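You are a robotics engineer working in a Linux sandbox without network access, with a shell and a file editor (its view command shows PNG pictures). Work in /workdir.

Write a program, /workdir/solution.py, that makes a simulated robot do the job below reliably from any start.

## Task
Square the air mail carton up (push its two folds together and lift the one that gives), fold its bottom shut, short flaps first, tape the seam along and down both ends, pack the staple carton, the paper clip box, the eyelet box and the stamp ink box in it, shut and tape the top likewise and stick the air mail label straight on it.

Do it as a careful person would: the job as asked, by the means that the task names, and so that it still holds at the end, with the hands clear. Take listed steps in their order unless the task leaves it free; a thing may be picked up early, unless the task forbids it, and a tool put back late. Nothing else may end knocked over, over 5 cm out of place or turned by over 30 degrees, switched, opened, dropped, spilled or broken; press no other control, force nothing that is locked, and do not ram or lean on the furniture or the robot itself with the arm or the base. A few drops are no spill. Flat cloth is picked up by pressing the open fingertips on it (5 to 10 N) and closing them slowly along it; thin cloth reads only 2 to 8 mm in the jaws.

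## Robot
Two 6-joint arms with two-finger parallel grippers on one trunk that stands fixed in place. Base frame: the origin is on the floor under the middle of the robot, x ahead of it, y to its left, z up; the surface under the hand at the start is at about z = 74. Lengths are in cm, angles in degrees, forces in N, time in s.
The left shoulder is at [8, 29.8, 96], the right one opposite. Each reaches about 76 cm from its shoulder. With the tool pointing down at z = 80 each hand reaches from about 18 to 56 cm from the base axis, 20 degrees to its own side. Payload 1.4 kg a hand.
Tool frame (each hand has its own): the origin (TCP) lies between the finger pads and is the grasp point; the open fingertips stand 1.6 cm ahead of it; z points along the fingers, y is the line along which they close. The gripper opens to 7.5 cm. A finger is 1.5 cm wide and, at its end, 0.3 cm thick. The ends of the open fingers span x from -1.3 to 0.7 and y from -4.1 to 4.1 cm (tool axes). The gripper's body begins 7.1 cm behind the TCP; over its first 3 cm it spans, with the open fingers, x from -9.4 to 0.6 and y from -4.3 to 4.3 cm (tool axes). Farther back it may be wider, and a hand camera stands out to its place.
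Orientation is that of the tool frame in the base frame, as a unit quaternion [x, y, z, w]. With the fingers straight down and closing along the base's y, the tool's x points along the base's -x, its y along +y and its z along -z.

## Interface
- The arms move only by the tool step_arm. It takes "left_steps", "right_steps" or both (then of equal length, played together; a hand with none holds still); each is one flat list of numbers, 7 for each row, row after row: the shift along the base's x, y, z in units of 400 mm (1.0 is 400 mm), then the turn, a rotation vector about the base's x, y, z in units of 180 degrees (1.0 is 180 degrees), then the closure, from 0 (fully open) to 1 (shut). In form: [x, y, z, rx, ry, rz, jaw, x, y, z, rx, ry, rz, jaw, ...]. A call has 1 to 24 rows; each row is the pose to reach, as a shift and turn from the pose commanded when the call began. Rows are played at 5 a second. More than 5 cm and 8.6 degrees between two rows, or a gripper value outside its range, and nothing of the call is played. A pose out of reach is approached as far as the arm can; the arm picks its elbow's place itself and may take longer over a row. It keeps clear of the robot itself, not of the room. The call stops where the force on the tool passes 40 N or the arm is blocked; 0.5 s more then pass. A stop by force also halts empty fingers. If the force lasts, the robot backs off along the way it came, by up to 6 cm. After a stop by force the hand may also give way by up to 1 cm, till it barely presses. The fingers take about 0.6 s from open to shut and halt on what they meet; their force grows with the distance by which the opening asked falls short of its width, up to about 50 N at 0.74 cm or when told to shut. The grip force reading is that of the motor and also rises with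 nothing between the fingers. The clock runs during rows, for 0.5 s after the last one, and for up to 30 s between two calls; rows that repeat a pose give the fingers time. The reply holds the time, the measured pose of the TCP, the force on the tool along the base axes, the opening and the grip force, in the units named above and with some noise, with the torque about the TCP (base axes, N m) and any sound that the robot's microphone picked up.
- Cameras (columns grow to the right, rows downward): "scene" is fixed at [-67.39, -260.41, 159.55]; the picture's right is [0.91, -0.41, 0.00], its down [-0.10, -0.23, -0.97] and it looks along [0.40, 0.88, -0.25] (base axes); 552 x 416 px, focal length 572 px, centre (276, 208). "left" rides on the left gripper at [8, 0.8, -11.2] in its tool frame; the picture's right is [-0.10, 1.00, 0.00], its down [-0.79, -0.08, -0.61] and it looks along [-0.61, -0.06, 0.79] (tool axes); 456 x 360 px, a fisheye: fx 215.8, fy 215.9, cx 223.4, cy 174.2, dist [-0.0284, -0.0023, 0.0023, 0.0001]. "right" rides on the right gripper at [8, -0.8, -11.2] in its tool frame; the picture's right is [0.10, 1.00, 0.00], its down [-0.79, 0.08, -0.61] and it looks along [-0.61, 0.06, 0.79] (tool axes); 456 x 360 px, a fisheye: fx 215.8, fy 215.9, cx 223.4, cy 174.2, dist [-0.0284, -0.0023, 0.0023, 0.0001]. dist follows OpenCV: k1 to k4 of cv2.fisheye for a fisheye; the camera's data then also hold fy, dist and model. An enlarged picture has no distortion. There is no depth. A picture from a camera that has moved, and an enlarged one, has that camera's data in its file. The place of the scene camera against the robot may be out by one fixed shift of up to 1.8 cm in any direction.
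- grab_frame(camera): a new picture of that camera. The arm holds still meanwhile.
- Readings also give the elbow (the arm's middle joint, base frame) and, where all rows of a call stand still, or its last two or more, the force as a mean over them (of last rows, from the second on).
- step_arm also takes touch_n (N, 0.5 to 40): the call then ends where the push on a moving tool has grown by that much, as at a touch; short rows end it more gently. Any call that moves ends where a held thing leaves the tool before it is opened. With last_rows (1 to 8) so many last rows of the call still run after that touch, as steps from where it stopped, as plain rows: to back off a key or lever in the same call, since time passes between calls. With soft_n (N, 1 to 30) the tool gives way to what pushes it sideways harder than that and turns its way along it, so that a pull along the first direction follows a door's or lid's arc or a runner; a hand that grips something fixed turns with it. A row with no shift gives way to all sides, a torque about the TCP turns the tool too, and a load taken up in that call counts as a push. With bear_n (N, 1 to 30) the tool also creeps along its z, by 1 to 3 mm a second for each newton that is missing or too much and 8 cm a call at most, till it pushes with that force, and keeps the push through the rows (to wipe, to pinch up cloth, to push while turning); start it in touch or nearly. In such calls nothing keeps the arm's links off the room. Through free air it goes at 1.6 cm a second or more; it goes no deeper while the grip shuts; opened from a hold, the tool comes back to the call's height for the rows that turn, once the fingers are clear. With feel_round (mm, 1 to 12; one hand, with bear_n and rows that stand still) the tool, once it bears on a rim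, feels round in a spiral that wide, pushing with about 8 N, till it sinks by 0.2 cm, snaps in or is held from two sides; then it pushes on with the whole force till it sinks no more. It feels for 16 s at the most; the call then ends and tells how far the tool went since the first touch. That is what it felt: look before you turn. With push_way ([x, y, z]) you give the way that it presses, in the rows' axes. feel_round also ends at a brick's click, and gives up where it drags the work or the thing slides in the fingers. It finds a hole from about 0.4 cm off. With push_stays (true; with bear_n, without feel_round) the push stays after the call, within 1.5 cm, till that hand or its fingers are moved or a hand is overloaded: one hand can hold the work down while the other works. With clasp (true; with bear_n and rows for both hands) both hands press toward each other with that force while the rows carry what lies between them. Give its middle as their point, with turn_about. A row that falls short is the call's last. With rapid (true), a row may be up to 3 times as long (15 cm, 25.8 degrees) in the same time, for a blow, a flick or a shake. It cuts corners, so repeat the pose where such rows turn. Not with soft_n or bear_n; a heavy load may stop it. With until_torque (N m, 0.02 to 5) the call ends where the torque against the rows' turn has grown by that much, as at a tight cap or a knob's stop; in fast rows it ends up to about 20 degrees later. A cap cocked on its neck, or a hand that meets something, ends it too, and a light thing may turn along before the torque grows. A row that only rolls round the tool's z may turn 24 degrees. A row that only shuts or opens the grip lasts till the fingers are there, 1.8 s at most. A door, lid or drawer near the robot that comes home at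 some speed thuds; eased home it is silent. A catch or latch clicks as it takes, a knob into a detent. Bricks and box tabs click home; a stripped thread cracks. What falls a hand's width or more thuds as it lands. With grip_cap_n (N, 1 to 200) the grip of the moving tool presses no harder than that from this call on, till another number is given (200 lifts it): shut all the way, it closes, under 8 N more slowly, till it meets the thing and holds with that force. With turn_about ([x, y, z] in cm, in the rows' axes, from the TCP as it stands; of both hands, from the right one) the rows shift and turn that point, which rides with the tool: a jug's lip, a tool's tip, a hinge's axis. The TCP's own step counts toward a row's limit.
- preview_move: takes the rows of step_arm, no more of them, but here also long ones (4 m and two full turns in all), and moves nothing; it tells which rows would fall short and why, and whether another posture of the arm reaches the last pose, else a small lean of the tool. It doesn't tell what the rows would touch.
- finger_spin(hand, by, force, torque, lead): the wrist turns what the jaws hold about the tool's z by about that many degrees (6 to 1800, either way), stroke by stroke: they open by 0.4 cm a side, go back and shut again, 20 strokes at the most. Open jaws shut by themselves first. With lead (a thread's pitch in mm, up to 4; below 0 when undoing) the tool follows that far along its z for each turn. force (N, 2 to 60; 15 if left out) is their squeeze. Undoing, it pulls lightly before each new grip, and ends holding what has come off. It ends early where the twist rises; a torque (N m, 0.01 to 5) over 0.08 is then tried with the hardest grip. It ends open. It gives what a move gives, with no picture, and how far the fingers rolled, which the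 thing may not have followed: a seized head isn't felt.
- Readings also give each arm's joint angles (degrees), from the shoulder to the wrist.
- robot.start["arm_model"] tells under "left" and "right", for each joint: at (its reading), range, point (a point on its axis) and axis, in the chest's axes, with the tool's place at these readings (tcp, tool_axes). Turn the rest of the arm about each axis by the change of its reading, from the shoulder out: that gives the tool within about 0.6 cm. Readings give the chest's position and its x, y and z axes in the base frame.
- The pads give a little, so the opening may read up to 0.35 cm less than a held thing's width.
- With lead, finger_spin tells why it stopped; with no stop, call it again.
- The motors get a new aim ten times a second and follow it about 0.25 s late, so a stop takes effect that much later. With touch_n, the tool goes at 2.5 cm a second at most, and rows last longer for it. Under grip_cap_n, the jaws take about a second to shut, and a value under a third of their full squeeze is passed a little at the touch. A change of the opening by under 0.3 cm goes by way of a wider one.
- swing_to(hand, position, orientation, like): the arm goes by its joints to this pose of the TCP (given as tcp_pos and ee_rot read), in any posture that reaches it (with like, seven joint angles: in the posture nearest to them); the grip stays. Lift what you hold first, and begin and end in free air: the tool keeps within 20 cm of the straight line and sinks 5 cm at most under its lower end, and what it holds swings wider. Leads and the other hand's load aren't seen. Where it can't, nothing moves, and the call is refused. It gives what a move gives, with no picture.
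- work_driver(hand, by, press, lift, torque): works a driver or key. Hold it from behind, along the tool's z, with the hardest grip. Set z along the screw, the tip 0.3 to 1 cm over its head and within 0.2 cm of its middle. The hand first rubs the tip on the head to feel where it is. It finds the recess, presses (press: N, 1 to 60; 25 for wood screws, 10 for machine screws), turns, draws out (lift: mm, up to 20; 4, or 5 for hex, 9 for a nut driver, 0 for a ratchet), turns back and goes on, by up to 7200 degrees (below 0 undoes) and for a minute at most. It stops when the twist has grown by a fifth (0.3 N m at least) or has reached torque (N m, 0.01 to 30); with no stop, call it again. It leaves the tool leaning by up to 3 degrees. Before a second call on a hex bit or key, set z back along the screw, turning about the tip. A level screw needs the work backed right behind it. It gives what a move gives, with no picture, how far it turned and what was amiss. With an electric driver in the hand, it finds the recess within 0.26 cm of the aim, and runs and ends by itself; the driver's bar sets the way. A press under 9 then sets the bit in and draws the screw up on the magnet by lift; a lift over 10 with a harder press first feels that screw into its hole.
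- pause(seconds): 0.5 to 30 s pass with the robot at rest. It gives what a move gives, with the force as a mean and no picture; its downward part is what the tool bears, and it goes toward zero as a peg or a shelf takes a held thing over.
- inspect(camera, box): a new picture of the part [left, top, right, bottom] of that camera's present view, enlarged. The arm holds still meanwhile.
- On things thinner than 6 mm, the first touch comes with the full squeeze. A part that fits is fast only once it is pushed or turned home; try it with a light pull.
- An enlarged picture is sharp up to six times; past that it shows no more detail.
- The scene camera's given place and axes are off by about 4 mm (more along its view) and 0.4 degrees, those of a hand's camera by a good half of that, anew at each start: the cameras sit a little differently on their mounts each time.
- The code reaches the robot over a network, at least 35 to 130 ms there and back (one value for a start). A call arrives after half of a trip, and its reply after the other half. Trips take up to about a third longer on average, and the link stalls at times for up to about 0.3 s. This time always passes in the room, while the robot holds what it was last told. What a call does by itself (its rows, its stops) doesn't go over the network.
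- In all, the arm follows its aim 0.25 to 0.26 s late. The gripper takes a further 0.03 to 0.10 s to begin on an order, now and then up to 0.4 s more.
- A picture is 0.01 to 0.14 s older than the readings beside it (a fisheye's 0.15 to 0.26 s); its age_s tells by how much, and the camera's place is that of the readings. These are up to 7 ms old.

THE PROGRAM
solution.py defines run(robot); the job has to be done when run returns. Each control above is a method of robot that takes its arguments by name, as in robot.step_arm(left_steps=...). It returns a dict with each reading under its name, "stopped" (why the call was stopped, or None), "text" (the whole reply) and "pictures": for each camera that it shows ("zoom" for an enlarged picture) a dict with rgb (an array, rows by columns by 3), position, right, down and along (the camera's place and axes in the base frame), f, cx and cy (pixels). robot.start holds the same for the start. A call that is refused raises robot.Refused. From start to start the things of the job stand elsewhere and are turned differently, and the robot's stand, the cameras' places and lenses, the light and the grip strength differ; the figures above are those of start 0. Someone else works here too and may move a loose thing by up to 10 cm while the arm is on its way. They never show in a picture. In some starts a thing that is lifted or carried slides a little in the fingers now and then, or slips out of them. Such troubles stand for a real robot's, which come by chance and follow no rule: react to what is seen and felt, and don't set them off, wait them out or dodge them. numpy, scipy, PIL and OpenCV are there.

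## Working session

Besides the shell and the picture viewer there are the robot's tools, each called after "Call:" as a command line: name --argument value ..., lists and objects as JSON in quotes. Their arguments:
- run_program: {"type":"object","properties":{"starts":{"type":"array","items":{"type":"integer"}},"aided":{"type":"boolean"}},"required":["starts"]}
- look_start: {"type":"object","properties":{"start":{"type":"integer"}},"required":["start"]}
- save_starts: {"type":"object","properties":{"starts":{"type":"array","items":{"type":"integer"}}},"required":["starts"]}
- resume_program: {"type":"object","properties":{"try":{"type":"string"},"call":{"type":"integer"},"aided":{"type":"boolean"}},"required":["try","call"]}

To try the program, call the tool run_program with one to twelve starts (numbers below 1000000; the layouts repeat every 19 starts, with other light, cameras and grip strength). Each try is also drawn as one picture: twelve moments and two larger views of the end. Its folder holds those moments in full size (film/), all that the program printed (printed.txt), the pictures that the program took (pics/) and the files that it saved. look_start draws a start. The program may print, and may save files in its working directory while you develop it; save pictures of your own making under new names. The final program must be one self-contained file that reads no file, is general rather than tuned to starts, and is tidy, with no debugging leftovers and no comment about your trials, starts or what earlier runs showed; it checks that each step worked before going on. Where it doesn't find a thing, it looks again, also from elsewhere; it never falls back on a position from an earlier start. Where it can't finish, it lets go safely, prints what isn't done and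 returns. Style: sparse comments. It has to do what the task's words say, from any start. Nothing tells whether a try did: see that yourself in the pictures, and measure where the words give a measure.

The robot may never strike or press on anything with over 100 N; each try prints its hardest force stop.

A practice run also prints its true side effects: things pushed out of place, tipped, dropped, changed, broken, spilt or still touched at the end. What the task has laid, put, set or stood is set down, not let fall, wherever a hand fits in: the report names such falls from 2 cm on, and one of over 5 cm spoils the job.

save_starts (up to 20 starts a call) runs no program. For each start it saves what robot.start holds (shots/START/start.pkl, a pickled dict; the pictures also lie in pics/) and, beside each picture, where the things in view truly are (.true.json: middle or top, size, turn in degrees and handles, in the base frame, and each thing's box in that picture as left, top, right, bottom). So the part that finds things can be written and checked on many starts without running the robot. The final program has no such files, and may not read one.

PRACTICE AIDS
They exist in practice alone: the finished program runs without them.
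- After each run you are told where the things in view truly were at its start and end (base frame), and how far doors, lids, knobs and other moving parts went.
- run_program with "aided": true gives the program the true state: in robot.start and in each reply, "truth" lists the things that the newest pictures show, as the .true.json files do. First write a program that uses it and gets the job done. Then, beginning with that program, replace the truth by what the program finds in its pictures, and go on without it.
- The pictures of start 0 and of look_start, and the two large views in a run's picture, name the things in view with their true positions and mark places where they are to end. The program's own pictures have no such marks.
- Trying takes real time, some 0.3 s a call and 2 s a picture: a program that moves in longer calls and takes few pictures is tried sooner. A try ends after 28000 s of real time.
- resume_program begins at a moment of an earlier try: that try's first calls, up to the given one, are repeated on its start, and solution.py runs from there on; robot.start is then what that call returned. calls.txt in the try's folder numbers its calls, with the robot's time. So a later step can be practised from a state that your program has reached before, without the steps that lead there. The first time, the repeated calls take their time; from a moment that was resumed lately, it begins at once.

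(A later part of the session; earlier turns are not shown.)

View /workdir/pics/m.png

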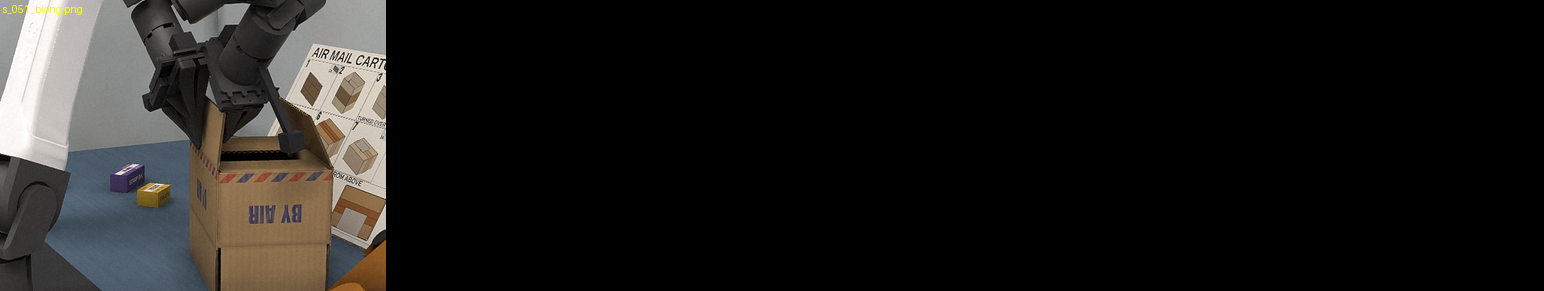

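```bash
cd /workdir && ls && ls src dev runs && cat src/a_core.py
```

```text
__pycache__
dev
lg.sh
mk.sh
mont.py
pics
runs
shots
solution.py
src
start0
tools_truth.py
dev:
clasp2.py
clasp_search.py
e1.py
e10.py
e2.py
e3.py
e4.py
e5.py
e6.py
e7.py
e8.py
e9.py
fake.py
gun2.py
gun_geo.py
gun_search.py
kin.py
layouts.py
lib1.py
ov.py
tables.py

runs:
002_start4
003_start4
004_start23
004_start4
005_start23
005_start4
005_start42
006_start23
006_start4
006_start42
007_start23
007_start4
007_start42
007_start61
007_start80
007_start99
008_start23
008_start4
008_start42
008_start61
009_start23
009_start4
009_start42
009_start61
009_start80
009_start99
010_start23
010_start4
010_start61
010_start80
011_start80
012_start23
012_start4
012_start42
013_start42
014_start42
015_start42
016_start42
017_start42
018_start42
019_start42
020_start42

src:
a_core.py
z_dev.py
"""Erect, tape, pack, shut and label an air mail carton with two arms."""
import cv2
import numpy as np
from scipy.optimize import least_squares
from scipy.spatial.transform import Rotation

X, Y, Z = np.eye(3)
HANDS = ("left", "right")
SIDE = {"left": 1.0, "right": -1.0}
TABLE = 74.0


class Failed(Exception):
    """A step that did not work and cannot be mended."""


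def vec(*a):
    return np.array(a, float)


def unit(v):
    v = np.asarray(v, float)
    return v / np.linalg.norm(v)


def rot(axis, degrees):
    return Rotation.from_rotvec(unit(axis) * np.radians(degrees)).as_matrix()


def rotvec(R):
    return Rotation.from_matrix(R).as_rotvec(degrees=True)


def wrap(angle, period=360.0):
    return (angle + period / 2) % period - period / 2


def heading(v):
    return np.degrees(np.arctan2(v[1], v[0]))


def flat(degrees):
    return vec(np.cos(np.radians(degrees)), np.sin(np.radians(degrees)), 0)


def frame(z, x):
    """Axes with z as given and x as near as possible to the given one."""
    z = unit(z)
    x = unit(x - z * np.dot(x, z))
    return np.column_stack([x, np.cross(z, x), z])


def down(yaw=0.0, lean=0.0):
    """Fingers down with the camera behind them; a lean lifts the tips toward the yaw."""
    return rot(Z, yaw) @ rot(Y, -lean) @ frame(-Z, -X)


class Pose:
    """A rigid placement: position p and axes R."""

    def __init__(self, p=(0, 0, 0), R=np.eye(3)):
        self.p, self.R = np.array(p, float), np.array(R, float)

    def __matmul__(self, other):
        if isinstance(other, Pose):
            return Pose(self.p + self.R @ other.p, self.R @ other.R)
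        return self.p + np.asarray(other, float) @ self.R.T

    def inv(self):
        return Pose(-self.R.T @ self.p, self.R.T)

    def shifted(self, d):
        return Pose(self.p + d, self.R)

    def turned(self, axis, degrees, about=None):
        Q = rot(axis, degrees)
        about = self.p if about is None else np.asarray(about, float)
        return Pose(about + Q @ (self.p - about), Q @ self.R)

    def toward(self, other, t):
        turn = Rotation.from_rotvec(t * rotvec(other.R @ self.R.T), degrees=True)
        return Pose(self.p + t * (other.p - self.p), turn.as_matrix() @ self.R)

    def gap(self, other):
        return np.linalg.norm(other.p - self.p), np.linalg.norm(rotvec(other.R @ self.R.T))


# ---------------------------------------------------------------- arm model

UPPER, FORE, FORE_BEND = 26.4, np.hypot(24.5, 6.0), np.degrees(np.arctan2(6.0, 24.5))
STIFFNESS = vec(80, 80, 80, 10, 10, 10)
TIP = vec(-0.2, 0, 1.6)
OPEN = 7.5
BODY = np.array([[x, y * side, z] for side in (-1, 1) for x, y, z in (
    (-9.4, 7.0, -7), (0.6, 7.5, -7), (-9.4, 4.3, -10), (8.5, 1.6, -10), (10.3, 1.6, -12), (-4.4, 4, -17))])
LIMITS = np.array([[-148, 148], [-88, 118], [22, 175], [-88, 88], [2, 178], [-118, 118]], float)


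def joints(hand, pose):
    """The six joint angles for a tool pose, and the arm's spare length."""
    x, _, z = pose.R.T
    wrist = pose.p - 16.63 * z - 4.4 * x - vec(6, 30 * SIDE[hand], 96)
    q1 = heading(wrist)
    out, side = flat(q1), flat(q1 + 90)
    pitch = np.degrees(np.arctan2(-z[2], z @ out))
    swing = np.degrees(np.arcsin(np.clip(z @ side, -1, 1)))
    r = wrist @ out - 2 - 7.4 * np.cos(np.radians(pitch))
    h = wrist[2] + 7.4 * np.sin(np.radians(pitch))
    d = np.hypot(r, h)
    bend = np.degrees(np.arccos(np.clip((d * d - UPPER ** 2 - FORE ** 2) / (2 * UPPER * FORE), -1, 1)))
    q2 = np.degrees(np.arctan2(r, h) - np.arctan2(FORE * np.sin(np.radians(bend)),
                                                  UPPER + FORE * np.cos(np.radians(bend))))
    q3 = bend + FORE_BEND
    q4 = wrap(pitch - (q2 + q3 - 90))
    rest = rot(Z, q1) @ rot(Y, pitch) @ rot(Z, swing) @ frame(X, -Z)
    roll = heading(rest.T @ x)
    return vec(q1, q2, q3, q4, 90 + swing, roll), UPPER + FORE - d


def chain(hand, q):
    """The tool pose at these joint angles, with each joint's place and axis."""
    base, turn = vec(6, 30 * SIDE[hand], 96), rot(Z, q[0])
    shoulder = base + 2 * turn[:, 0]
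    elbow = shoulder + UPPER * (turn @ rot(Y, q[1]))[:, 2]
    knuckle = elbow + FORE * (turn @ rot(Y, q[1] + q[2] - FORE_BEND))[:, 2]
    link = turn @ rot(Y, q[1] + q[2] + q[3] - 90)
    wrist = knuckle + 7.4 * link[:, 0]
    R = link @ rot(Z, q[4] - 90) @ frame(X, -Z) @ rot(Z, q[5])
    places = np.array([base, shoulder, elbow, knuckle, wrist, wrist])
    axes = np.array([Z, turn[:, 1], turn[:, 1], turn[:, 1], link[:, 2], R[:, 2]])
    return Pose(wrist + 16.63 * R[:, 2] + 4.4 * R[:, 0], R), places, axes


def loaded(hand, pose, forces):
    """The command under which the soft arm stands at the pose and exerts these (force, tool point) pairs.

    At a joint's stop the first pair's point keeps its place and the orientation gives way."""
    q, point = joints(hand, pose)[0], forces[0][1]
    reached, places, axes = chain(hand, q)
    torques = sum(np.einsum("ij,ij->i", axes, np.cross((pose @ at - places) / 100, force)) for force, at in forces)
    q = q + np.degrees(torques / STIFFNESS)
    goal = chain(hand, q)[0] @ point + pose @ point - reached @ point
    for _ in range(10):
        q = np.clip(q, *LIMITS.T)
        reached, places, axes = chain(hand, q)
        miss = goal - reached @ point
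        if np.linalg.norm(miss) < 0.02:
            break
        levers = np.cross(axes, reached @ point - places) * ((q > LIMITS[:, 0]) & (q < LIMITS[:, 1]))[:, None]
        q = q + np.degrees(levers @ np.linalg.solve(levers.T @ levers + 9 * np.eye(3), miss))
    return reached


def tip(point, R):
    """The tool pose that has the fingertips at the point."""
    return Pose(point - R @ TIP, R)


def margin(hand, pose):
    """How many degrees the pose keeps from the nearest joint stop or from full stretch."""
    q, spare = joints(hand, pose)
    room = np.minimum(q - LIMITS[:, 0], LIMITS[:, 1] - q)
    room[4] -= 8
    return min(room.min(), 8 * spare)


def clearance(hand, pose):
    """How far the hand's body and wrist keep from the table and from the robot's own beam."""
    points = np.vstack([pose @ BODY, chain(hand, joints(hand, pose)[0])[1][3:5] - 4 * Z - 3 * X])
    return min(points[:, 2].min() - TABLE, np.maximum(points[:, 0] - 13, points[:, 2] - 90).min())


class Arms:
    """Moves both arms. A waypoint is a pose, or a pose and the force that the hand is to exert there."""

    def __init__(self, robot):
        self.robot = robot
        self.last = robot.start
        self.want = {h: self.pose(h) for h in HANDS}
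        self.told = dict(self.want)
        self.push = {h: np.zeros(3) for h in HANDS}
        self.point = {h: TIP for h in HANDS}
        self.load = {h: (np.zeros(3), TIP) for h in HANDS}
        self.opening = {h: OPEN for h in HANDS}

    def pose(self, hand):
        return Pose(self.last[hand + "_tcp_pos"], Rotation.from_quat(self.last[hand + "_ee_rot"]).as_matrix())

    def tip(self, hand):
        return self.pose(hand) @ TIP

    def force(self, hand):
        return np.array(self.last.get(hand + "_mean force", self.last[hand + "_force"]))

    def width(self, hand):
        return self.last[hand + "_gripper_width"]

    def wait(self, seconds=0.5):
        self.last = self.robot.pause(seconds=seconds)

    def move(self, left=None, right=None, speed=20.0, spin=40.0, opening=None, hold=0, **options):
        """Go through one waypoint or a list of them a hand; returns why that was cut short, or None."""
        paths = {h: p if isinstance(p, list) else [p] for h, p in zip(HANDS, (left, right)) if p is not None}
        legs = max(len(p) for p in paths.values())
        for h, p in paths.items():
            p = [w if isinstance(w, tuple) else (w, np.zeros(3)) for w in p]
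            paths[h] = [(self.want[h], self.push[h])] + p + p[-1:] * (legs - len(p))
            asked = opening.get(h) if isinstance(opening, dict) else opening
            self.opening[h] = self.opening[h] if asked is None else asked

        def lasts(a, b):
            far, turn = a[0].gap(b[0])
            return max(far / speed, turn / spin, np.linalg.norm(b[1] - a[1]) / (3 * speed), 1e-6)

        ends = np.cumsum([0] + [max(lasts(p[i], p[i + 1]) for p in paths.values()) for i in range(legs)])
        marks = [0.0]
        for end in ends[1:]:
            if end - marks[-1] > 0.12 or end == ends[-1]:
                marks += list(np.linspace(marks[-1], end, max(int(np.ceil((end - marks[-1]) * 5 - 1e-6)), 1) + 1)[1:])
        rows, before = [], self.told
        for t in marks[1:] + marks[-1:] * hold:
            i = int(np.clip(np.searchsorted(ends, t - 1e-9) - 1, 0, legs - 1))
            share = min((t - ends[i]) / (ends[i + 1] - ends[i]), 1.0)
            row = {}
            for h, p in paths.items():
                push = p[i][1] + share * (p[i + 1][1] - p[i][1])
                row[h] = loaded(h, p[i][0].toward(p[i + 1][0], share), [(push, self.point[h]), self.load[h]])
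            parts = max(int(max(np.divide(before[h].gap(row[h]), (4.9, 8.5)))) + 1 for h in row)
            rows += [{h: before[h].toward(row[h], (k + 1) / parts) for h in row} for k in range(parts)]
            before = row
        why = self._play(rows, options)
        for h, p in paths.items():
            self.want[h], self.push[h] = (self.pose(h), np.zeros(3)) if why else p[-1]
        return why

    def _play(self, rows, options):
        size = -(-len(rows) // -(-len(rows) // 24))
        for first in range(0, len(rows), size):
            part = {h: [row[h] for row in rows[first:first + size]] for h in rows[0]}
            steps = {h + "_steps": [float(v) for pose in poses for v in
                                    (*(pose.p - self.told[h].p) / 40, *rotvec(pose.R @ self.told[h].R.T) / 180,
                                     1 - self.opening[h] / OPEN)] for h, poses in part.items()}
            self.last = self.robot.step_arm(**steps, **options)
            short = [h for h in part if any(k.startswith(h + " hand out of reach") for k in self.last)]
            why = self.last["stopped"] or ("out of reach" if short else None)
            for h, poses in part.items():
                if h in short or "the measured one" in (why or ""):
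                    self.told[h] = self.pose(h)
                elif why:
                    way = [a.toward(b, t) for a, b in zip([self.told[h]] + poses, poses) for t in np.linspace(0, 1, 21)]
                    self.told[h] = min(way, key=lambda p: np.dot(p.gap(self.pose(h)), (1.0, 0.2)))
                else:
                    self.told[h] = poses[-1]
            if why:
                return why
        return None

    def go(self, hand, path, **options):
        return self.move(**{hand: path}, **options)

    def shift(self, hand, by, **options):
        return self.go(hand, self.want[hand].shifted(by), **options)

    def grip(self, hand, opening, **options):
        self.go(hand, (self.want[hand], self.push[hand]), opening=opening, **options)
        return self.width(hand)
```

```bash
cd /workdir && cat src/z_dev.py && cat dev/lib1.py && cat dev/e9.py dev/e10.py && cat mk.sh
```

```text
# ---------------------------------------------------------------- development aids
import os, pickle, time, json
np.set_printoptions(precision=2, suppress=True, linewidth=200)
LOG = open("log.txt", "a", buffering=1)
T0 = time.time()
START = int(os.getcwd().split("start")[-1].split("_")[0]) if "start" in os.getcwd() else -1


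def log(*a):
    print(*[round(float(x), 2) if isinstance(x, (float, np.floating)) else x for x in a], file=LOG)


def fmt(v, n=1):
    return "(" + " ".join("%.*f" % (n, x) for x in np.ravel(v)) + ")"


class Spy:
    def __init__(self, robot):
        self.r, self.start, self.Refused, self.n, self.truth, self.t = robot, robot.start, robot.Refused, 0, {}, 0
        self.note(robot.start)

    def note(self, r):
        if r.get("truth"):
            self.truth.update({t["name"].replace("air mail carton ", ""): t for t in r["truth"]})
        self.t = r.get("time_s", self.t)

    def __getattr__(self, name):
        f = getattr(self.r, name)

        def call(**k):
            self.n += 1
            r = f(**k)
            self.note(r)
            if r.get("stopped") and "as much as was asked" not in r["stopped"]:
                log("   [%d %s] STOP %s" % (self.n, name, str(r["stopped"])[:150]))
            for line in r["text"].split("\n"):
                if line and not line.startswith(("left_", "right_", "time_s", "chest", "left joints", "right joints", "taken", "stopped", "stops so far")) and "times; it has" not in line:
                    log("   [%d %s] %s" % (self.n, name, line[:250]))
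            return r
        return call


def state(A, tag="", hands=HANDS):
    s = "[%d] %s" % (A.robot.n, tag)
    for h in hands:
        p = A.pose(h)
        e, r = p.p - A.want[h].p, rotvec(p.R @ A.want[h].R.T)
        s += " | %s %s e%s%s F%s w%.1f" % (h[0], fmt(A.tip(h)), fmt(e), " r" + fmt(r, 0) if np.abs(r).max() > 2.5 else "", fmt(A.force(h), 0), A.width(h))
    log(s + "  " + angles(A))


def angles(A):
    T = A.robot.truth
    skip = ("back wall", "right wall")
    return " ".join("%s=%.0f" % ("".join(w[0] for w in n.split()[:2]), t["now"]) for n, t in sorted(T.items()) if abs(t.get("now", 0)) > 2.5 and n not in skip)


def snap(A, camera="scene", at=None, size=40, name=None):
    if at is None:
        r = A.robot.grab_frame(camera=camera)
        pic = r["pictures"][camera]
    else:
        c = SCENE[0]
        d = np.array(at) - c["position"]
        z = d @ c["along"]
        u, v, s = c["cx"] + c["f"] * (d @ c["right"]) / z, c["cy"] + c["f"] * (d @ c["down"]) / z, c["f"] * size / z / 2
        box = [int(max(u - s, 0)), int(max(v - .75 * s, 0)), int(min(u + s, 552)), int(min(v + .75 * s, 416))]
        pic = A.robot.inspect(camera="scene", box=box)["pictures"]["zoom"]
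    if name:
        cv2.imwrite("s_%03d_%s.png" % (A.robot.n, name), pic["rgb"][:, :, ::-1])
    return pic


SCENE = [None]


def begin(robot):
    spy = Spy(robot)
    A = Arms(spy)
    SCENE[0] = (robot.start.get("pictures") or {}).get("scene") or pickle.load(open("/workdir/shots/%d/start.pkl" % (START % 19), "rb"))["pictures"]["scene"]
    return A


def true_carton(A):
    """Frame: x along the length, y across, z from the bottom to the top."""
    T = A.robot.truth
    c = {n: vec(*t["centre"]) for n, t in T.items() if "wall" in n and "centre" in t}
    z = vec(*T["left wall"]["axis"]) * -1
    x = vec(*T["back top flap"]["axis"]) if "back top flap" in T else c["left wall"] - c["right wall"]
    return Pose((c["left wall"] + c["right wall"]) / 2, frame(z, x))


def true_gun(A):
    t = A.robot.truth["blue tape gun"]
    R = rot(Z, t["yaw"])
    return Pose(vec(*t["centre"]) + R @ vec(14.1, -5.0, 0), R)


def checkpoint(A, name, **extra):
    d = {k: getattr(A, k) for k in ("want", "told", "push", "point", "load", "opening")}
    pickle.dump(pack((d, A.robot.n, A.robot.truth, SCENE[0], extra)), open("cp_%s.pkl" % name, "wb"))
    log("CHECKPOINT", name, "call", A.robot.n, "t=%.0f" % A.robot.t)


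def pack(o):
    if isinstance(o, Pose): return ("__pose__", o.p, o.R)
    if isinstance(o, dict): return {k: pack(v) for k, v in o.items()}
    if isinstance(o, (list, tuple)): return type(o)(pack(v) for v in o)
    return o


def unpack(o):
    if isinstance(o, tuple) and len(o) == 3 and isinstance(o[0], str) and o[0] == "__pose__": return Pose(o[1], o[2])
    if isinstance(o, dict): return {k: unpack(v) for k, v in o.items()}
    if isinstance(o, (list, tuple)): return type(o)(unpack(v) for v in o)
    return o


def restore(A, path):
    d, n, truth, SCENE[0], extra = unpack(pickle.load(open(path, "rb")))
    for k, v in d.items(): setattr(A, k, v)
    A.robot.n, A.robot.truth = n, {**truth, **A.robot.truth}
    return extra
LENGTH, WIDTH, CARD, FLAP = 21.0, 14.0, 0.38, 7.0
FWD, REV, COM = Pose((-23, 3.3, -.7), down(0)), Pose((-19.3, 3.3, -.7), down(180)), vec(-12, 4.5, 0)

def square(A, mid, g=.5, rest=4):
    R = {"left": rot(X, -40) @ down(), "right": rot(X, 40) @ down()}
    def at(h, y, z): return tip(vec(mid[0], mid[1] + SIDE[h] * y, z), R[h])
    def both(f, **o): return A.move(**{h: f(h) for h in HANDS}, **o)
    def here(h): return Pose(A.pose(h).p * vec(0, 1, 1) + A.want[h].p * X, R[h])
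    both(lambda h: at(h, 20.5, 82), opening={"left": 0, "right": g})
    both(lambda h: (at(h, 20.5, 74.3), -4 * Z), speed=7, hold=1); state(A, "table")
    z = {h: A.tip(h)[2] for h in HANDS}
    both(lambda h: (at(h, 16.0, z[h]), vec(0, -SIDE[h] * 1.5, -3.5)), speed=4, hold=1); state(A, "slid")
    both(lambda h: (here(h), vec(0, -SIDE[h] * 7, -4)), speed=4, hold=1); state(A, "held")
    left, right = here("left"), here("right")
    A.move(left=(left, vec(0, -9, -7)), right=(right, vec(0, 10, -1)), speed=4, hold=1); state(A, "pre")
    left, right = here("left"), here("right")
    fold = left @ TIP * vec(1, 1, 0) + 74.4 * Z
    span = np.linalg.norm(A.tip("left") - A.tip("right"))
    def corner(a): return fold - LENGTH * Y + 14.2 * vec(0, -np.cos(np.radians(a)), np.sin(np.radians(a)))
    def push(a, force, off, way=None):
        return Pose(corner(a) + off, R["right"]), force * unit(fold - corner(a) if way is None else way)
    off = right.p - corner(2)
    A.move(left=[(left, vec(0, -10, -7))], right=[push(a, f, off) for a, f in ((8, 13), (16, 15), (26, 15), (36, 14))], speed=4, hold=1)
    for force in (19, 23, 27, 0):
        shrunk = span - np.linalg.norm(A.tip("left") - A.tip("right")); state(A, "shrunk %.1f" % shrunk)
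        if shrunk > 1.3 or not force: break
        A.move(left=(left, vec(0, -.7 * force, -9)), right=push(36, force, off), speed=4, hold=2)
    if A.robot.truth["left wall"]["now"] < 12: return False
    off = -R["right"][:, 2] * 1.2
    A.move(left=(left, vec(0, -6, -6)), right=push(45, 10, off), speed=4, opening={"right": 2.0}, hold=1); state(A, "fork")
    A.move(left=[(left, vec(0, -5, -5))], right=[push(a, 7, off) for a in (55, 65, 75, 85)] + [push(90, 11, off, vec(0, .45, -1))], speed=7); state(A, "90")
    A.go("left", [left.shifted(vec(0, 4, 1.5)), tip(fold + vec(0, 13, 10), rot(X, -25) @ down(0, 15))]); state(A, "left off")
    A.go("right", [push(a, 10, off, vec(0, .35, -1)) for a in np.linspace(95, 135, 6)], speed=6, hold=1); state(A, "135", ["right"])
    A.wait(rest)
    A.go("right", [push(a, 0, off) for a in np.linspace(130, 75, 6)], speed=8)
    A.shift("right", -R["right"][:, 2] * 3); state(A, "free", ["right"])
    return True

def facing(h, hd, pitch, swing, roll):
    return rot(Z, hd) @ rot(Y, pitch) @ rot(Z, -SIDE[h] * swing) @ frame(X, -Z) @ rot(Z, SIDE[h] * roll)

def clasp_poses(mid, hd, pitch, swing=52, out=0):
    return {h: Pose(mid + SIDE[h] * (10.9 + out) * flat(hd + 90), facing(h, hd, pitch, swing, -90)) @ Pose((-.7, 0, -1.6)) for h in HANDS}

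def clasp_way(A, keys, force, **o):
    return A.move(**{h: [(clasp_poses(*k)[h], -SIDE[h] * force * flat(k[1] + 90)) for k in keys] for h in HANDS}, **o)

def quarter(A, mid, hd, goal, tag, force=6, p0=30, span=90, top=89.8):
    P = clasp_poses(mid, hd, p0, out=3)
    log(tag, [round(margin(h, P[h])) for h in HANDS], [round(clearance(h, P[h]), 1) for h in HANDS])
    Q = clasp_poses(mid + 8 * Z, hd, p0 + 25, out=6)
    A.move(**{h: [Q[h], P[h]] for h in HANDS}, opening=7.5)
    clasp_way(A, [(mid, hd, p0)], force, speed=4, hold=1); state(A, "clasped"); snap(A, at=mid, size=60, name=tag + "clasped")
    keys = [(mid + (goal - mid) * vec(1, 1, 0) * t + (top - mid[2]) * min(2.2 * t + .15, 1) * Z, hd * (1 - t), p0 + span * t) for t in np.linspace(0, 1, 9)]
    log([round(min(margin(h, clasp_poses(*k)[h]) for h in HANDS)) for k in keys])
    clasp_way(A, keys, force, speed=8, spin=25, hold=1); state(A, "turned"); snap(A, at=goal, size=60, name=tag + "turned")
    C = true_carton(A); log(C.p, C.R[:, 2], C.R[:, 0])
    clasp_way(A, [(goal - .5 * Z, 0, p0 + span)], force, speed=4, hold=1); state(A, "set")
    P, Q = clasp_poses(goal, 0, p0 + span), clasp_poses(goal, 0, p0 + span, out=4)
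    A.move(**{h: [P[h], Q[h]] for h in HANDS}, speed=5); snap(A, at=goal, size=60, name=tag + "set")
    C = true_carton(A); log(C.p, C.R[:, 2], C.R[:, 0], angles(A))
    return C

def gun_at(p, hd, th):
    t = flat(hd)
    u = -(np.cos(np.radians(th)) * Z + np.sin(np.radians(th)) * t)
    v = -(np.cos(np.radians(th)) * t - np.sin(np.radians(th)) * Z)
    return Pose(p, np.column_stack([u, v, np.cross(u, v)]))

def by_joints(h, a, b, n=6):
    qa, qb = joints(h, a)[0], joints(h, b)[0]
    return [chain(h, qa + t * (qb - qa))[0] for t in np.linspace(0, 1, n + 1)[1:]]

def take_gun(A, G, grip):
    A.go("right", by_joints("right", A.want["right"], (G @ grip).shifted(12 * Z)), opening=5.5)
    A.go("right", G @ grip, speed=10, hold=1)
    A.grip("right", 0); state(A, "gripped", ["right"]); A.wait(1); state(A, "gripped", ["right"])
    A.load["right"] = (4.5 * Z, grip.inv() @ COM); A.point["right"] = grip.inv().p
    A.shift("right", 13 * Z, speed=8)

def put_gun(A, G, grip):
    H = G @ grip
    A.go("right", by_joints("right", A.want["right"], H.shifted(13 * Z)), spin=30, speed=14); A.go("right", H, speed=8, hold=1)
    A.load["right"] = (0 * Z, TIP); A.point["right"] = TIP
    A.go("right", H); A.grip("right", 5.5); A.shift("right", 12 * Z)

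def lid(A):
    C = true_carton(A)
    hd = wrap(heading(C.R[:, 0]) - 90, 180) + 90
    return Pose(C.p + 5.1 * Z, rot(Z, hd))

def fold(A, L, goal, tag):
    """L: middle of the rim, x along the seam to the left"""
    def on(h, L, hinge, inward, a, force, r, swing, pitch=86):
        c, s = np.cos(np.radians(a)), np.sin(np.radians(a))
        normal = c * (L.R @ inward) - s * Z
        return tip(L @ (hinge + r * (c * Z + s * inward)) - .5 * normal, facing(h, heading(L.R[:, 0]) - 90, pitch, swing, 90)), force * normal
    def short(h, L, a, force=0, swing=24): return on(h, L, vec(SIDE[h] * 10.7, 0, -.4), -SIDE[h] * X, a, force, 5.3, swing)
    def long(h, L, a, force=0, off=0): return on(h, L, vec(SIDE[h] * off, SIDE[h] * 7.2, .6), -SIDE[h] * Y, a, force, 6.0, 50)
    A.move(**{h: by_joints(h, A.want[h], short(h, L, -25, 0, 42)[0].shifted(SIDE[h] * 4 * L.R[:, 0])) + [short(h, L, -25, 0, 42)] for h in HANDS}, opening=0)
    A.move(**{h: [short(h, L, a, 3, 42) for a in (0, 20, 45, 65, 90)] + [short(h, L, a, 3) for a in (105, 125, 146)] for h in HANDS}, speed=7); state(A, "short")
    A.move(**{h: [short(h, L.toward(goal, k), 146, 3) for k in (.33, .67, 1)] for h in HANDS}, speed=4, spin=10)
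    L = goal
    A.wait(8)
    A.move(**{h: [short(h, L, 120), short(h, L, 90), short(h, L, 55), short(h, L, 60, 0, 50)[0].shifted(9.5 * Z)] for h in HANDS}, speed=10)
    snap(A, at=L.p, size=50); state(A, "free")
    L = lid(A); log(L.p, heading(L.R[:, 0]))
    A.move(**{h: [long(h, L, -30)[0].shifted(6 * Z), long(h, L, -30, 0, -1.5)] for h in HANDS}, speed=12)
    for arc in (((-5, 3, -1.6), (8, 7, -1.3), (20, 9, -.3)), ((35, 8, .3), (50, 7, .4)), ((70, 6, .4), (88, 6, .4))):
        A.move(**{h: [long(h, L, *k) for k in arc] for h in HANDS}, speed=5, hold=1); state(A, "long %d" % arc[-1][0])
    snap(A, at=L.p, size=50, name=tag + "long")
    if min(A.robot.truth[n + " bottom flap"]["now"] for n in ("front", "back")) < 60: raise Failed
    L = lid(A); t = L.R[:, 0]; log(L.p, heading(t))
    R = facing("left", heading(t) - 90, 91, 42, 90)
    A.go("left", (tip(L @ (3, 0, 1), R), -6 * Z), opening=3.2, speed=3)
    A.go("left", (tip(L @ (7, 0, 1), R), -6 * Z), speed=4)
    A.go("left", (tip(L @ (7, 0, 1), R), -11 * Z), speed=4); state(A, "across")
    A.go("right", [A.want["right"], A.want["right"].shifted(5 * Z - 5 * t), A.want["right"].shifted(6 * Z - 16 * t)]); snap(A, at=L.p, size=50, name=tag + "held"); state(A, "held")

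def held_gun(A, grip):
    """True hand-in-gun pose from the truth's centre, handle point and tilt."""
    t = A.robot.truth["blue tape gun"]
    G0 = A.pose("right") @ grip.inv()
    def G(x): return Pose(G0.p + x[:3], Rotation.from_rotvec(x[3:], degrees=True).as_matrix() @ G0.R)
    def res(x):
        g = G(x)
        return np.r_[g @ (-14.1, 5, 0) - t["centre"], g @ (-23.5, 3.3, 0) - t["handles"][0], .17 * (np.degrees(np.arccos(g.R[2, 2])) - t["tilt"]), .01 * x[3:]]
    x = least_squares(res, np.zeros(6)).x
    log("gun off", x[:3], x[3:])
    return G(x).inv() @ A.pose("right")
def run(robot):
    A = begin(robot)
    k = START // 19
    A.robot.truth.setdefault("blue tape gun", {"centre": [39.9, -21.6, 76.9], "yaw": 10.0})
    take_gun(A, true_gun(A), FWD)
    park = Pose(vec(36, -35, 76.9) + rot(Z, 52) @ vec(10.8, -5.75, 0), rot(Z, 52))
    put_gun(A, park, FWD)
    snap(A)
    y0 = A.robot.truth["inside"]["top"][1] - 7
    A.move(left=tip(vec(38, 31, 88), down()), right=tip(vec(40, -12, 88), down()), opening=0)
    if not square(A, vec(40, y0, 74), [.4, .5, .6, .7][k % 4]): return
    snap(A, at=(40, 18, 80), size=50, name="squared"); C = true_carton(A); log(C.p, C.R[:, 2], C.R[:, 0], angles(A))
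    checkpoint(A, "squared")
    low = C.p - 2.5 * Z; hd = heading(C.R[:, 0]) - 90
    P, Q = clasp_poses(low, hd, 80, 42, out=3), clasp_poses(low + 12 * Z, hd, 80, 42, out=5)
    log([round(margin(h, P[h])) for h in HANDS])
    A.move(**{h: [Q[h], P[h]] for h in HANDS}, opening=7.5)
    clasp_way(A, [(low, hd, 80, 42)], 4, speed=4, hold=1); state(A, "carry")
    goal = vec(42, 5, low[2])
    clasp_way(A, [(low + Z, hd, 80, 42), (goal + Z, 0, 80, 42), (goal, 0, 80, 42)], 4, speed=10, hold=1); state(A, "carried")
    A.move(**{h: [clasp_poses(goal, 0, 80, 42)[h], clasp_poses(goal, 0, 80, 42, out=4)[h]] for h in HANDS}, speed=8)
    snap(A, at=goal, size=50, name="carried"); C = true_carton(A); log(C.p, C.R[:, 2], C.R[:, 0], angles(A))
    quarter(A, C.p, heading(C.R[:, 0]) - 90, vec(42, -4, 86.1), "q1")
    checkpoint(A, "stood")
    fold(A, lid(A), "b")
    checkpoint(A, "folded")
    take_gun(A, true_gun(A), REV)
    L = lid(A); hd = heading(L.R[:, 0])
    def at(a, b, th): return gun_at(L @ (a, 0, b), hd, th) @ REV
    A.go("right", by_joints("right", A.want["right"], at(-17, 0, -3), 8) + [at(-15, -5, -3)], spin=30, speed=14, hold=1); state(A, "over")
    snap(A, at=L.p, size=50, name="over"); snap(A, "left", name="over_left")
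    checkpoint(A, "over")
    N = [3, 6, 3, 6][k % 4]; t = L.R[:, 0]
    A.go("right", (at(-12.2, -5, -3), N * t), speed=3, hold=2); state(A, "wall")
    A.go("right", (at(-12.2, -.5, -3), N * t), speed=3, hold=1); state(A, "up"); snap(A, at=L @ (-10, 0, 0), size=25, name="up")
    A.go("right", [(at(-11.8, 1.1, 0), N * unit(t - Z)), (at(-10.5, 1.5, 0), -N * Z), (at(-4, 1.5, 5), -N * Z)], speed=3, hold=1); state(A, "top")
    snap(A, at=L @ (-10, 0, 0), size=25, name="top"); snap(A, "left", name="top_left")
    log([v for n, v in A.robot.truth.items() if "tape" in n])
    checkpoint(A, "top")
def run(robot):
    A = begin(robot)
    restore(A, "/workdir/runs/012_start42/cp_stood.pkl")
    fold(A, lid(A), Pose((42, -3, 91.2), rot(Z, 112)), "b")
    checkpoint(A, "folded")
    log(A.robot.truth["blue tape gun"])
    take_gun(A, true_gun(A), REV)
    L = lid(A); hd = heading(L.R[:, 0]); t = L.R[:, 0]; grip = REV
    def at(a, b, th): return gun_at(L @ (a, 0, b), hd, th) @ grip
    log([round(margin("right", at(*k))) for k in ((-15, -5, -3), (-12, 1.5, 0), (12, 1.5, 45), (12.3, -5, 45))])
    A.go("right", by_joints("right", A.want["right"], at(-18, 0, 0), 8) + [at(-15.5, -5, 0)], spin=30, speed=14, hold=1); state(A, "over")
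    snap(A, at=L.p + 8 * Z, size=60, name="over")
    grip = held_gun(A, grip); A.point["right"] = grip.inv().p
    checkpoint(A, "over", grip=grip)
    N = 5
    A.go("right", (at(-12.2, -5, 0), N * t), speed=3, hold=2); state(A, "wall"); snap(A, at=L @ (-10, 0, 0), size=25, name="wall")
    A.go("right", (at(-12.2, -1, 0), N * t), speed=3, hold=1); state(A, "up"); snap(A, at=L @ (-10, 0, 0), size=25, name="up")
    A.go("right", [(at(-12.2, 1.3, 0), 2 * t), at(-11.2, 2.4, 0), (at(-9.5, 1.7, 0), -N * Z), (at(-4, 1.7, 5), -N * Z)], speed=3, hold=1); state(A, "top")
    snap(A, at=L @ (-10, 0, 0), size=25, name="top"); snap(A, "left", name="top_left")
    log([v for n, v in A.robot.truth.items() if "tape" in n])
    checkpoint(A, "top", grip=grip)
#!/bin/bash
# usage: mk.sh files...  -> solution.py = src/[a-y]*.py + dev aids + the files
cd /workdir; cat src/[a-y]*.py src/z_dev.py "$@" > solution.py; python3 -m py_compile solution.py && echo built
```

View /workdir/start0/pics/000_scene.png

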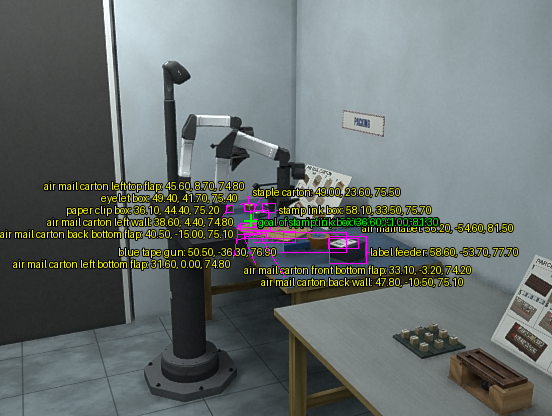

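```bash
cd /workdir && ls pics && ls runs/019_start42 runs/020_start42 runs/019_start42/pics && cat runs/019_start42/log.txt && cat runs/020_start42/log.txt
```

```text
layouts.png
m.png
m2.png
m3.png
m_hand.png
m_scene.png
runs/019_start42:
calls.txt
cp_folded.pkl
cp_over.pkl
cp_top.pkl
film
film.png
log.txt
pics
printed.txt
s_047_bshort_free.png
s_054_blong.png
s_059_bheld.png
s_060_bheld_left.png
s_068_over.png
s_069_over_left.png
s_072_up.png
s_074_top.png
s_075_top_left.png
solution.py

runs/019_start42/pics:
052_zoom.json
052_zoom.png
063_zoom.json
063_zoom.png
072_zoom.json
072_zoom.png
078_zoom.json
078_zoom.png
079_left.json
079_left.png
089_zoom.json
089_zoom.png
090_left.json
090_left.png
094_zoom.json
094_zoom.png
096_zoom.json
096_zoom.png
097_left.json
097_left.png

runs/020_start42:
calls.txt
film
film.png
log.txt
pics
printed.txt
s_051_blong.png
solution.py
margins [[45, 35], [49, 43], [50, 44]]
[43] short 146 | l (42.7 3.1 86.3) e(0.0 -0.3 -0.4) F(-0 -3 4) w0.0 | r (43.2 -10.9 87.1) e(0.4 0.4 0.4) F(-0 2 2) w0.0  bt=3 lb=158 lw=87 rb=150
[45] back | l (42.4 2.2 92.2) e(-0.1 -0.5 -2.0) F(-0 -0 -0) w0.0 | r (42.7 -10.3 93.2) e(0.0 0.3 -1.0) F(1 -0 -2) w0.0  lb=96 lw=87 rb=94
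[47] free | l (42.9 2.1 102.1) e(0.3 -0.4 -1.2) F(1 -1 1) w0.0 | r (43.0 -10.2 102.5) e(0.3 0.1 -0.9) F(2 0 0) w0.0  lb=96 lw=87 rb=94
[43.05 -3.9  91.2 ] 90.0
margins [[48, 24], [44, 36], [43, 36]]
[49] long 20 | l (38.2 -3.3 96.8) e(0.7 0.3 -0.8) F(-9 1 3) w0.0 | r (48.7 -4.9 96.5) e(0.1 -0.7 -1.1) F(9 -2 2) w0.0  bb=18 fb=29 lb=96 lw=88 rb=92
[50] long 35 | l (40.0 -3.0 96.0) e(1.1 0.6 -1.0) F(-6 0 3) w0.0 | r (47.1 -4.8 96.0) e(-0.1 -0.5 -1.0) F(8 -1 5) w0.0  bb=32 fb=55 ft=4 lb=96 lw=87 rb=92
[51] long 50 | l (40.7 -3.2 94.1) e(0.5 0.4 -1.9) F(-5 -1 4) w0.0 | r (45.1 -4.6 94.5) e(-0.8 -0.3 -1.5) r(-2 4 0) F(6 -1 6) w0.0  bb=63 fb=76 ft=5 lb=96 lw=87 rb=92
[52] long 70 | l (40.9 -3.3 92.7) e(-0.4 0.3 -1.6) F(-5 -0 6) w0.0 | r (44.2 -4.7 92.4) e(-0.5 -0.5 -1.8) r(-2 5 -1) F(5 0 7) w0.0  bb=88 fb=90 ft=4 lb=96 lw=87 rb=92
[53] long 92 | l (41.2 -4.3 92.7) e(-0.6 -0.7 0.6) F(-3 -0 10) w0.0 | r (45.7 -4.4 92.3) e(1.4 -0.2 0.2) F(4 -1 8) w0.0  bb=90 fb=90 lb=96 lw=87 rb=92
[42.75 -4.05 91.2 ] 76.1
[57] across | l (45.2 1.3 92.7) e(0.8 -1.4 1.1) r(-3 -2 -1) F(-0 -2 15) w3.6 | r (45.5 -4.0 92.3) e(1.2 0.2 0.2) F(2 1 8) w0.0  bb=90 bt=3 fb=90 lb=96 lw=88 rb=92
[59] held | l (45.2 1.4 92.7) e(0.8 -1.3 1.1) r(-3 -2 -1) F(1 -0 14) w3.6 | r (40.6 -19.5 96.9) e(0.3 0.3 -1.2) F(-1 0 -0) w0.0  bb=84 bt=3 fb=90 lb=96 lw=88 rb=92
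CHECKPOINT folded call 60 t=119
[64] gripped | r (33.9 -44.8 76.8) e(0.2 0.2 0.3) F(-2 0 4) w3.5  bb=84 fb=90 lb=96 lw=88 rb=92
[67] over | l (45.3 1.5 92.7) e(0.9 -1.2 1.1) r(-3 -2 -1) F(1 -1 13) w3.6 | r (41.0 -23.2 106.2) e(0.4 0.1 0.7) F(-0 -1 -4) w2.2  bb=83 fb=90 lb=96 lw=88 rb=92
CHECKPOINT over call 69 t=141
[70] wall | l (45.3 1.5 92.7) e(0.9 -1.2 1.1) r(-3 -2 -1) F(0 -0 13) w3.6 | r (41.5 -19.8 105.5) e(0.2 0.8 0.0) r(2 -1 3) F(-3 -6 -5) w2.2  bb=83 fb=90 lb=96 lw=88 rb=92
[71] up | l (45.4 1.4 92.7) e(1.0 -1.3 1.2) r(-3 -2 -1) F(1 -1 15) w3.6 | r (41.8 -19.6 109.4) e(0.5 1.0 -0.6) r(2 -1 3) F(-2 -4 -6) w2.2  bb=82 fb=90 lb=96 lw=88 rb=92
[73] top | l (45.4 1.5 92.7) e(0.9 -1.2 1.1) r(-3 -2 -1) F(1 0 14) w3.6 | r (43.4 -12.0 107.7) e(-0.5 -2.0 -4.6) r(-13 9 -1) F(-1 -4 -4) w2.2  bb=82 fb=90 lb=96 lw=88 rb=92
[{'name': 'blue tape gun', 'centre': [39.8, -14.5, 103.6], 'size': [30.7, 12.5, 5.8], 'yaw': -149.0, 'tilt': 73, 'foot_top_z': [86.9, 120.3], 'handles': [[43.8, -10.7, 111.4]]}]
CHECKPOINT top call 75 t=151
[42] short | l (42.7 3.1 86.3) e(0.0 -0.3 -0.3) F(0 -3 5) w0.0 | r (43.3 -10.9 86.9) e(0.5 0.4 0.3) F(-0 2 3) w0.0  lb=158 lw=87 rb=150
[46] free | l (40.0 2.4 102.2) e(0.4 -0.5 -1.1) F(1 -0 1) w0.0 | r (44.8 -8.6 102.0) e(0.2 0.3 -1.3) r(-1 -4 -5) F(-2 -0 -2) w0.0  lb=102 lw=87 rb=102
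[42.3 -2.7 91.2] 90.57
[48] long 20 | l (37.0 -3.5 96.9) e(0.3 -0.5 -0.7) F(-10 0 1) w0.0 | r (47.1 -1.8 96.4) e(-0.7 0.5 -1.2) r(-0 3 1) F(8 2 3) w0.0  bb=36 fb=20 lb=94 lw=90 rb=93
[49] long 50 | l (40.9 -0.8 93.4) e(1.5 1.4 -2.6) r(4 -1 3) F(-1 0 -0) w0.0 | r (41.8 -3.8 93.1) e(-3.2 -0.7 -2.8) r(-3 11 1) F(2 -0 2) w0.0  bb=25 fb=6 lb=94 lw=88 rb=92
[50] long 88 | l (41.9 -1.4 92.5) e(0.7 0.9 0.0) r(3 -2 2) F(-3 5 11) w0.0 | r (43.5 -3.7 93.7) e(0.0 -0.6 1.2) F(2 -3 15) w0.0  bb=25 fb=6 lb=94 lw=88 rb=92
```

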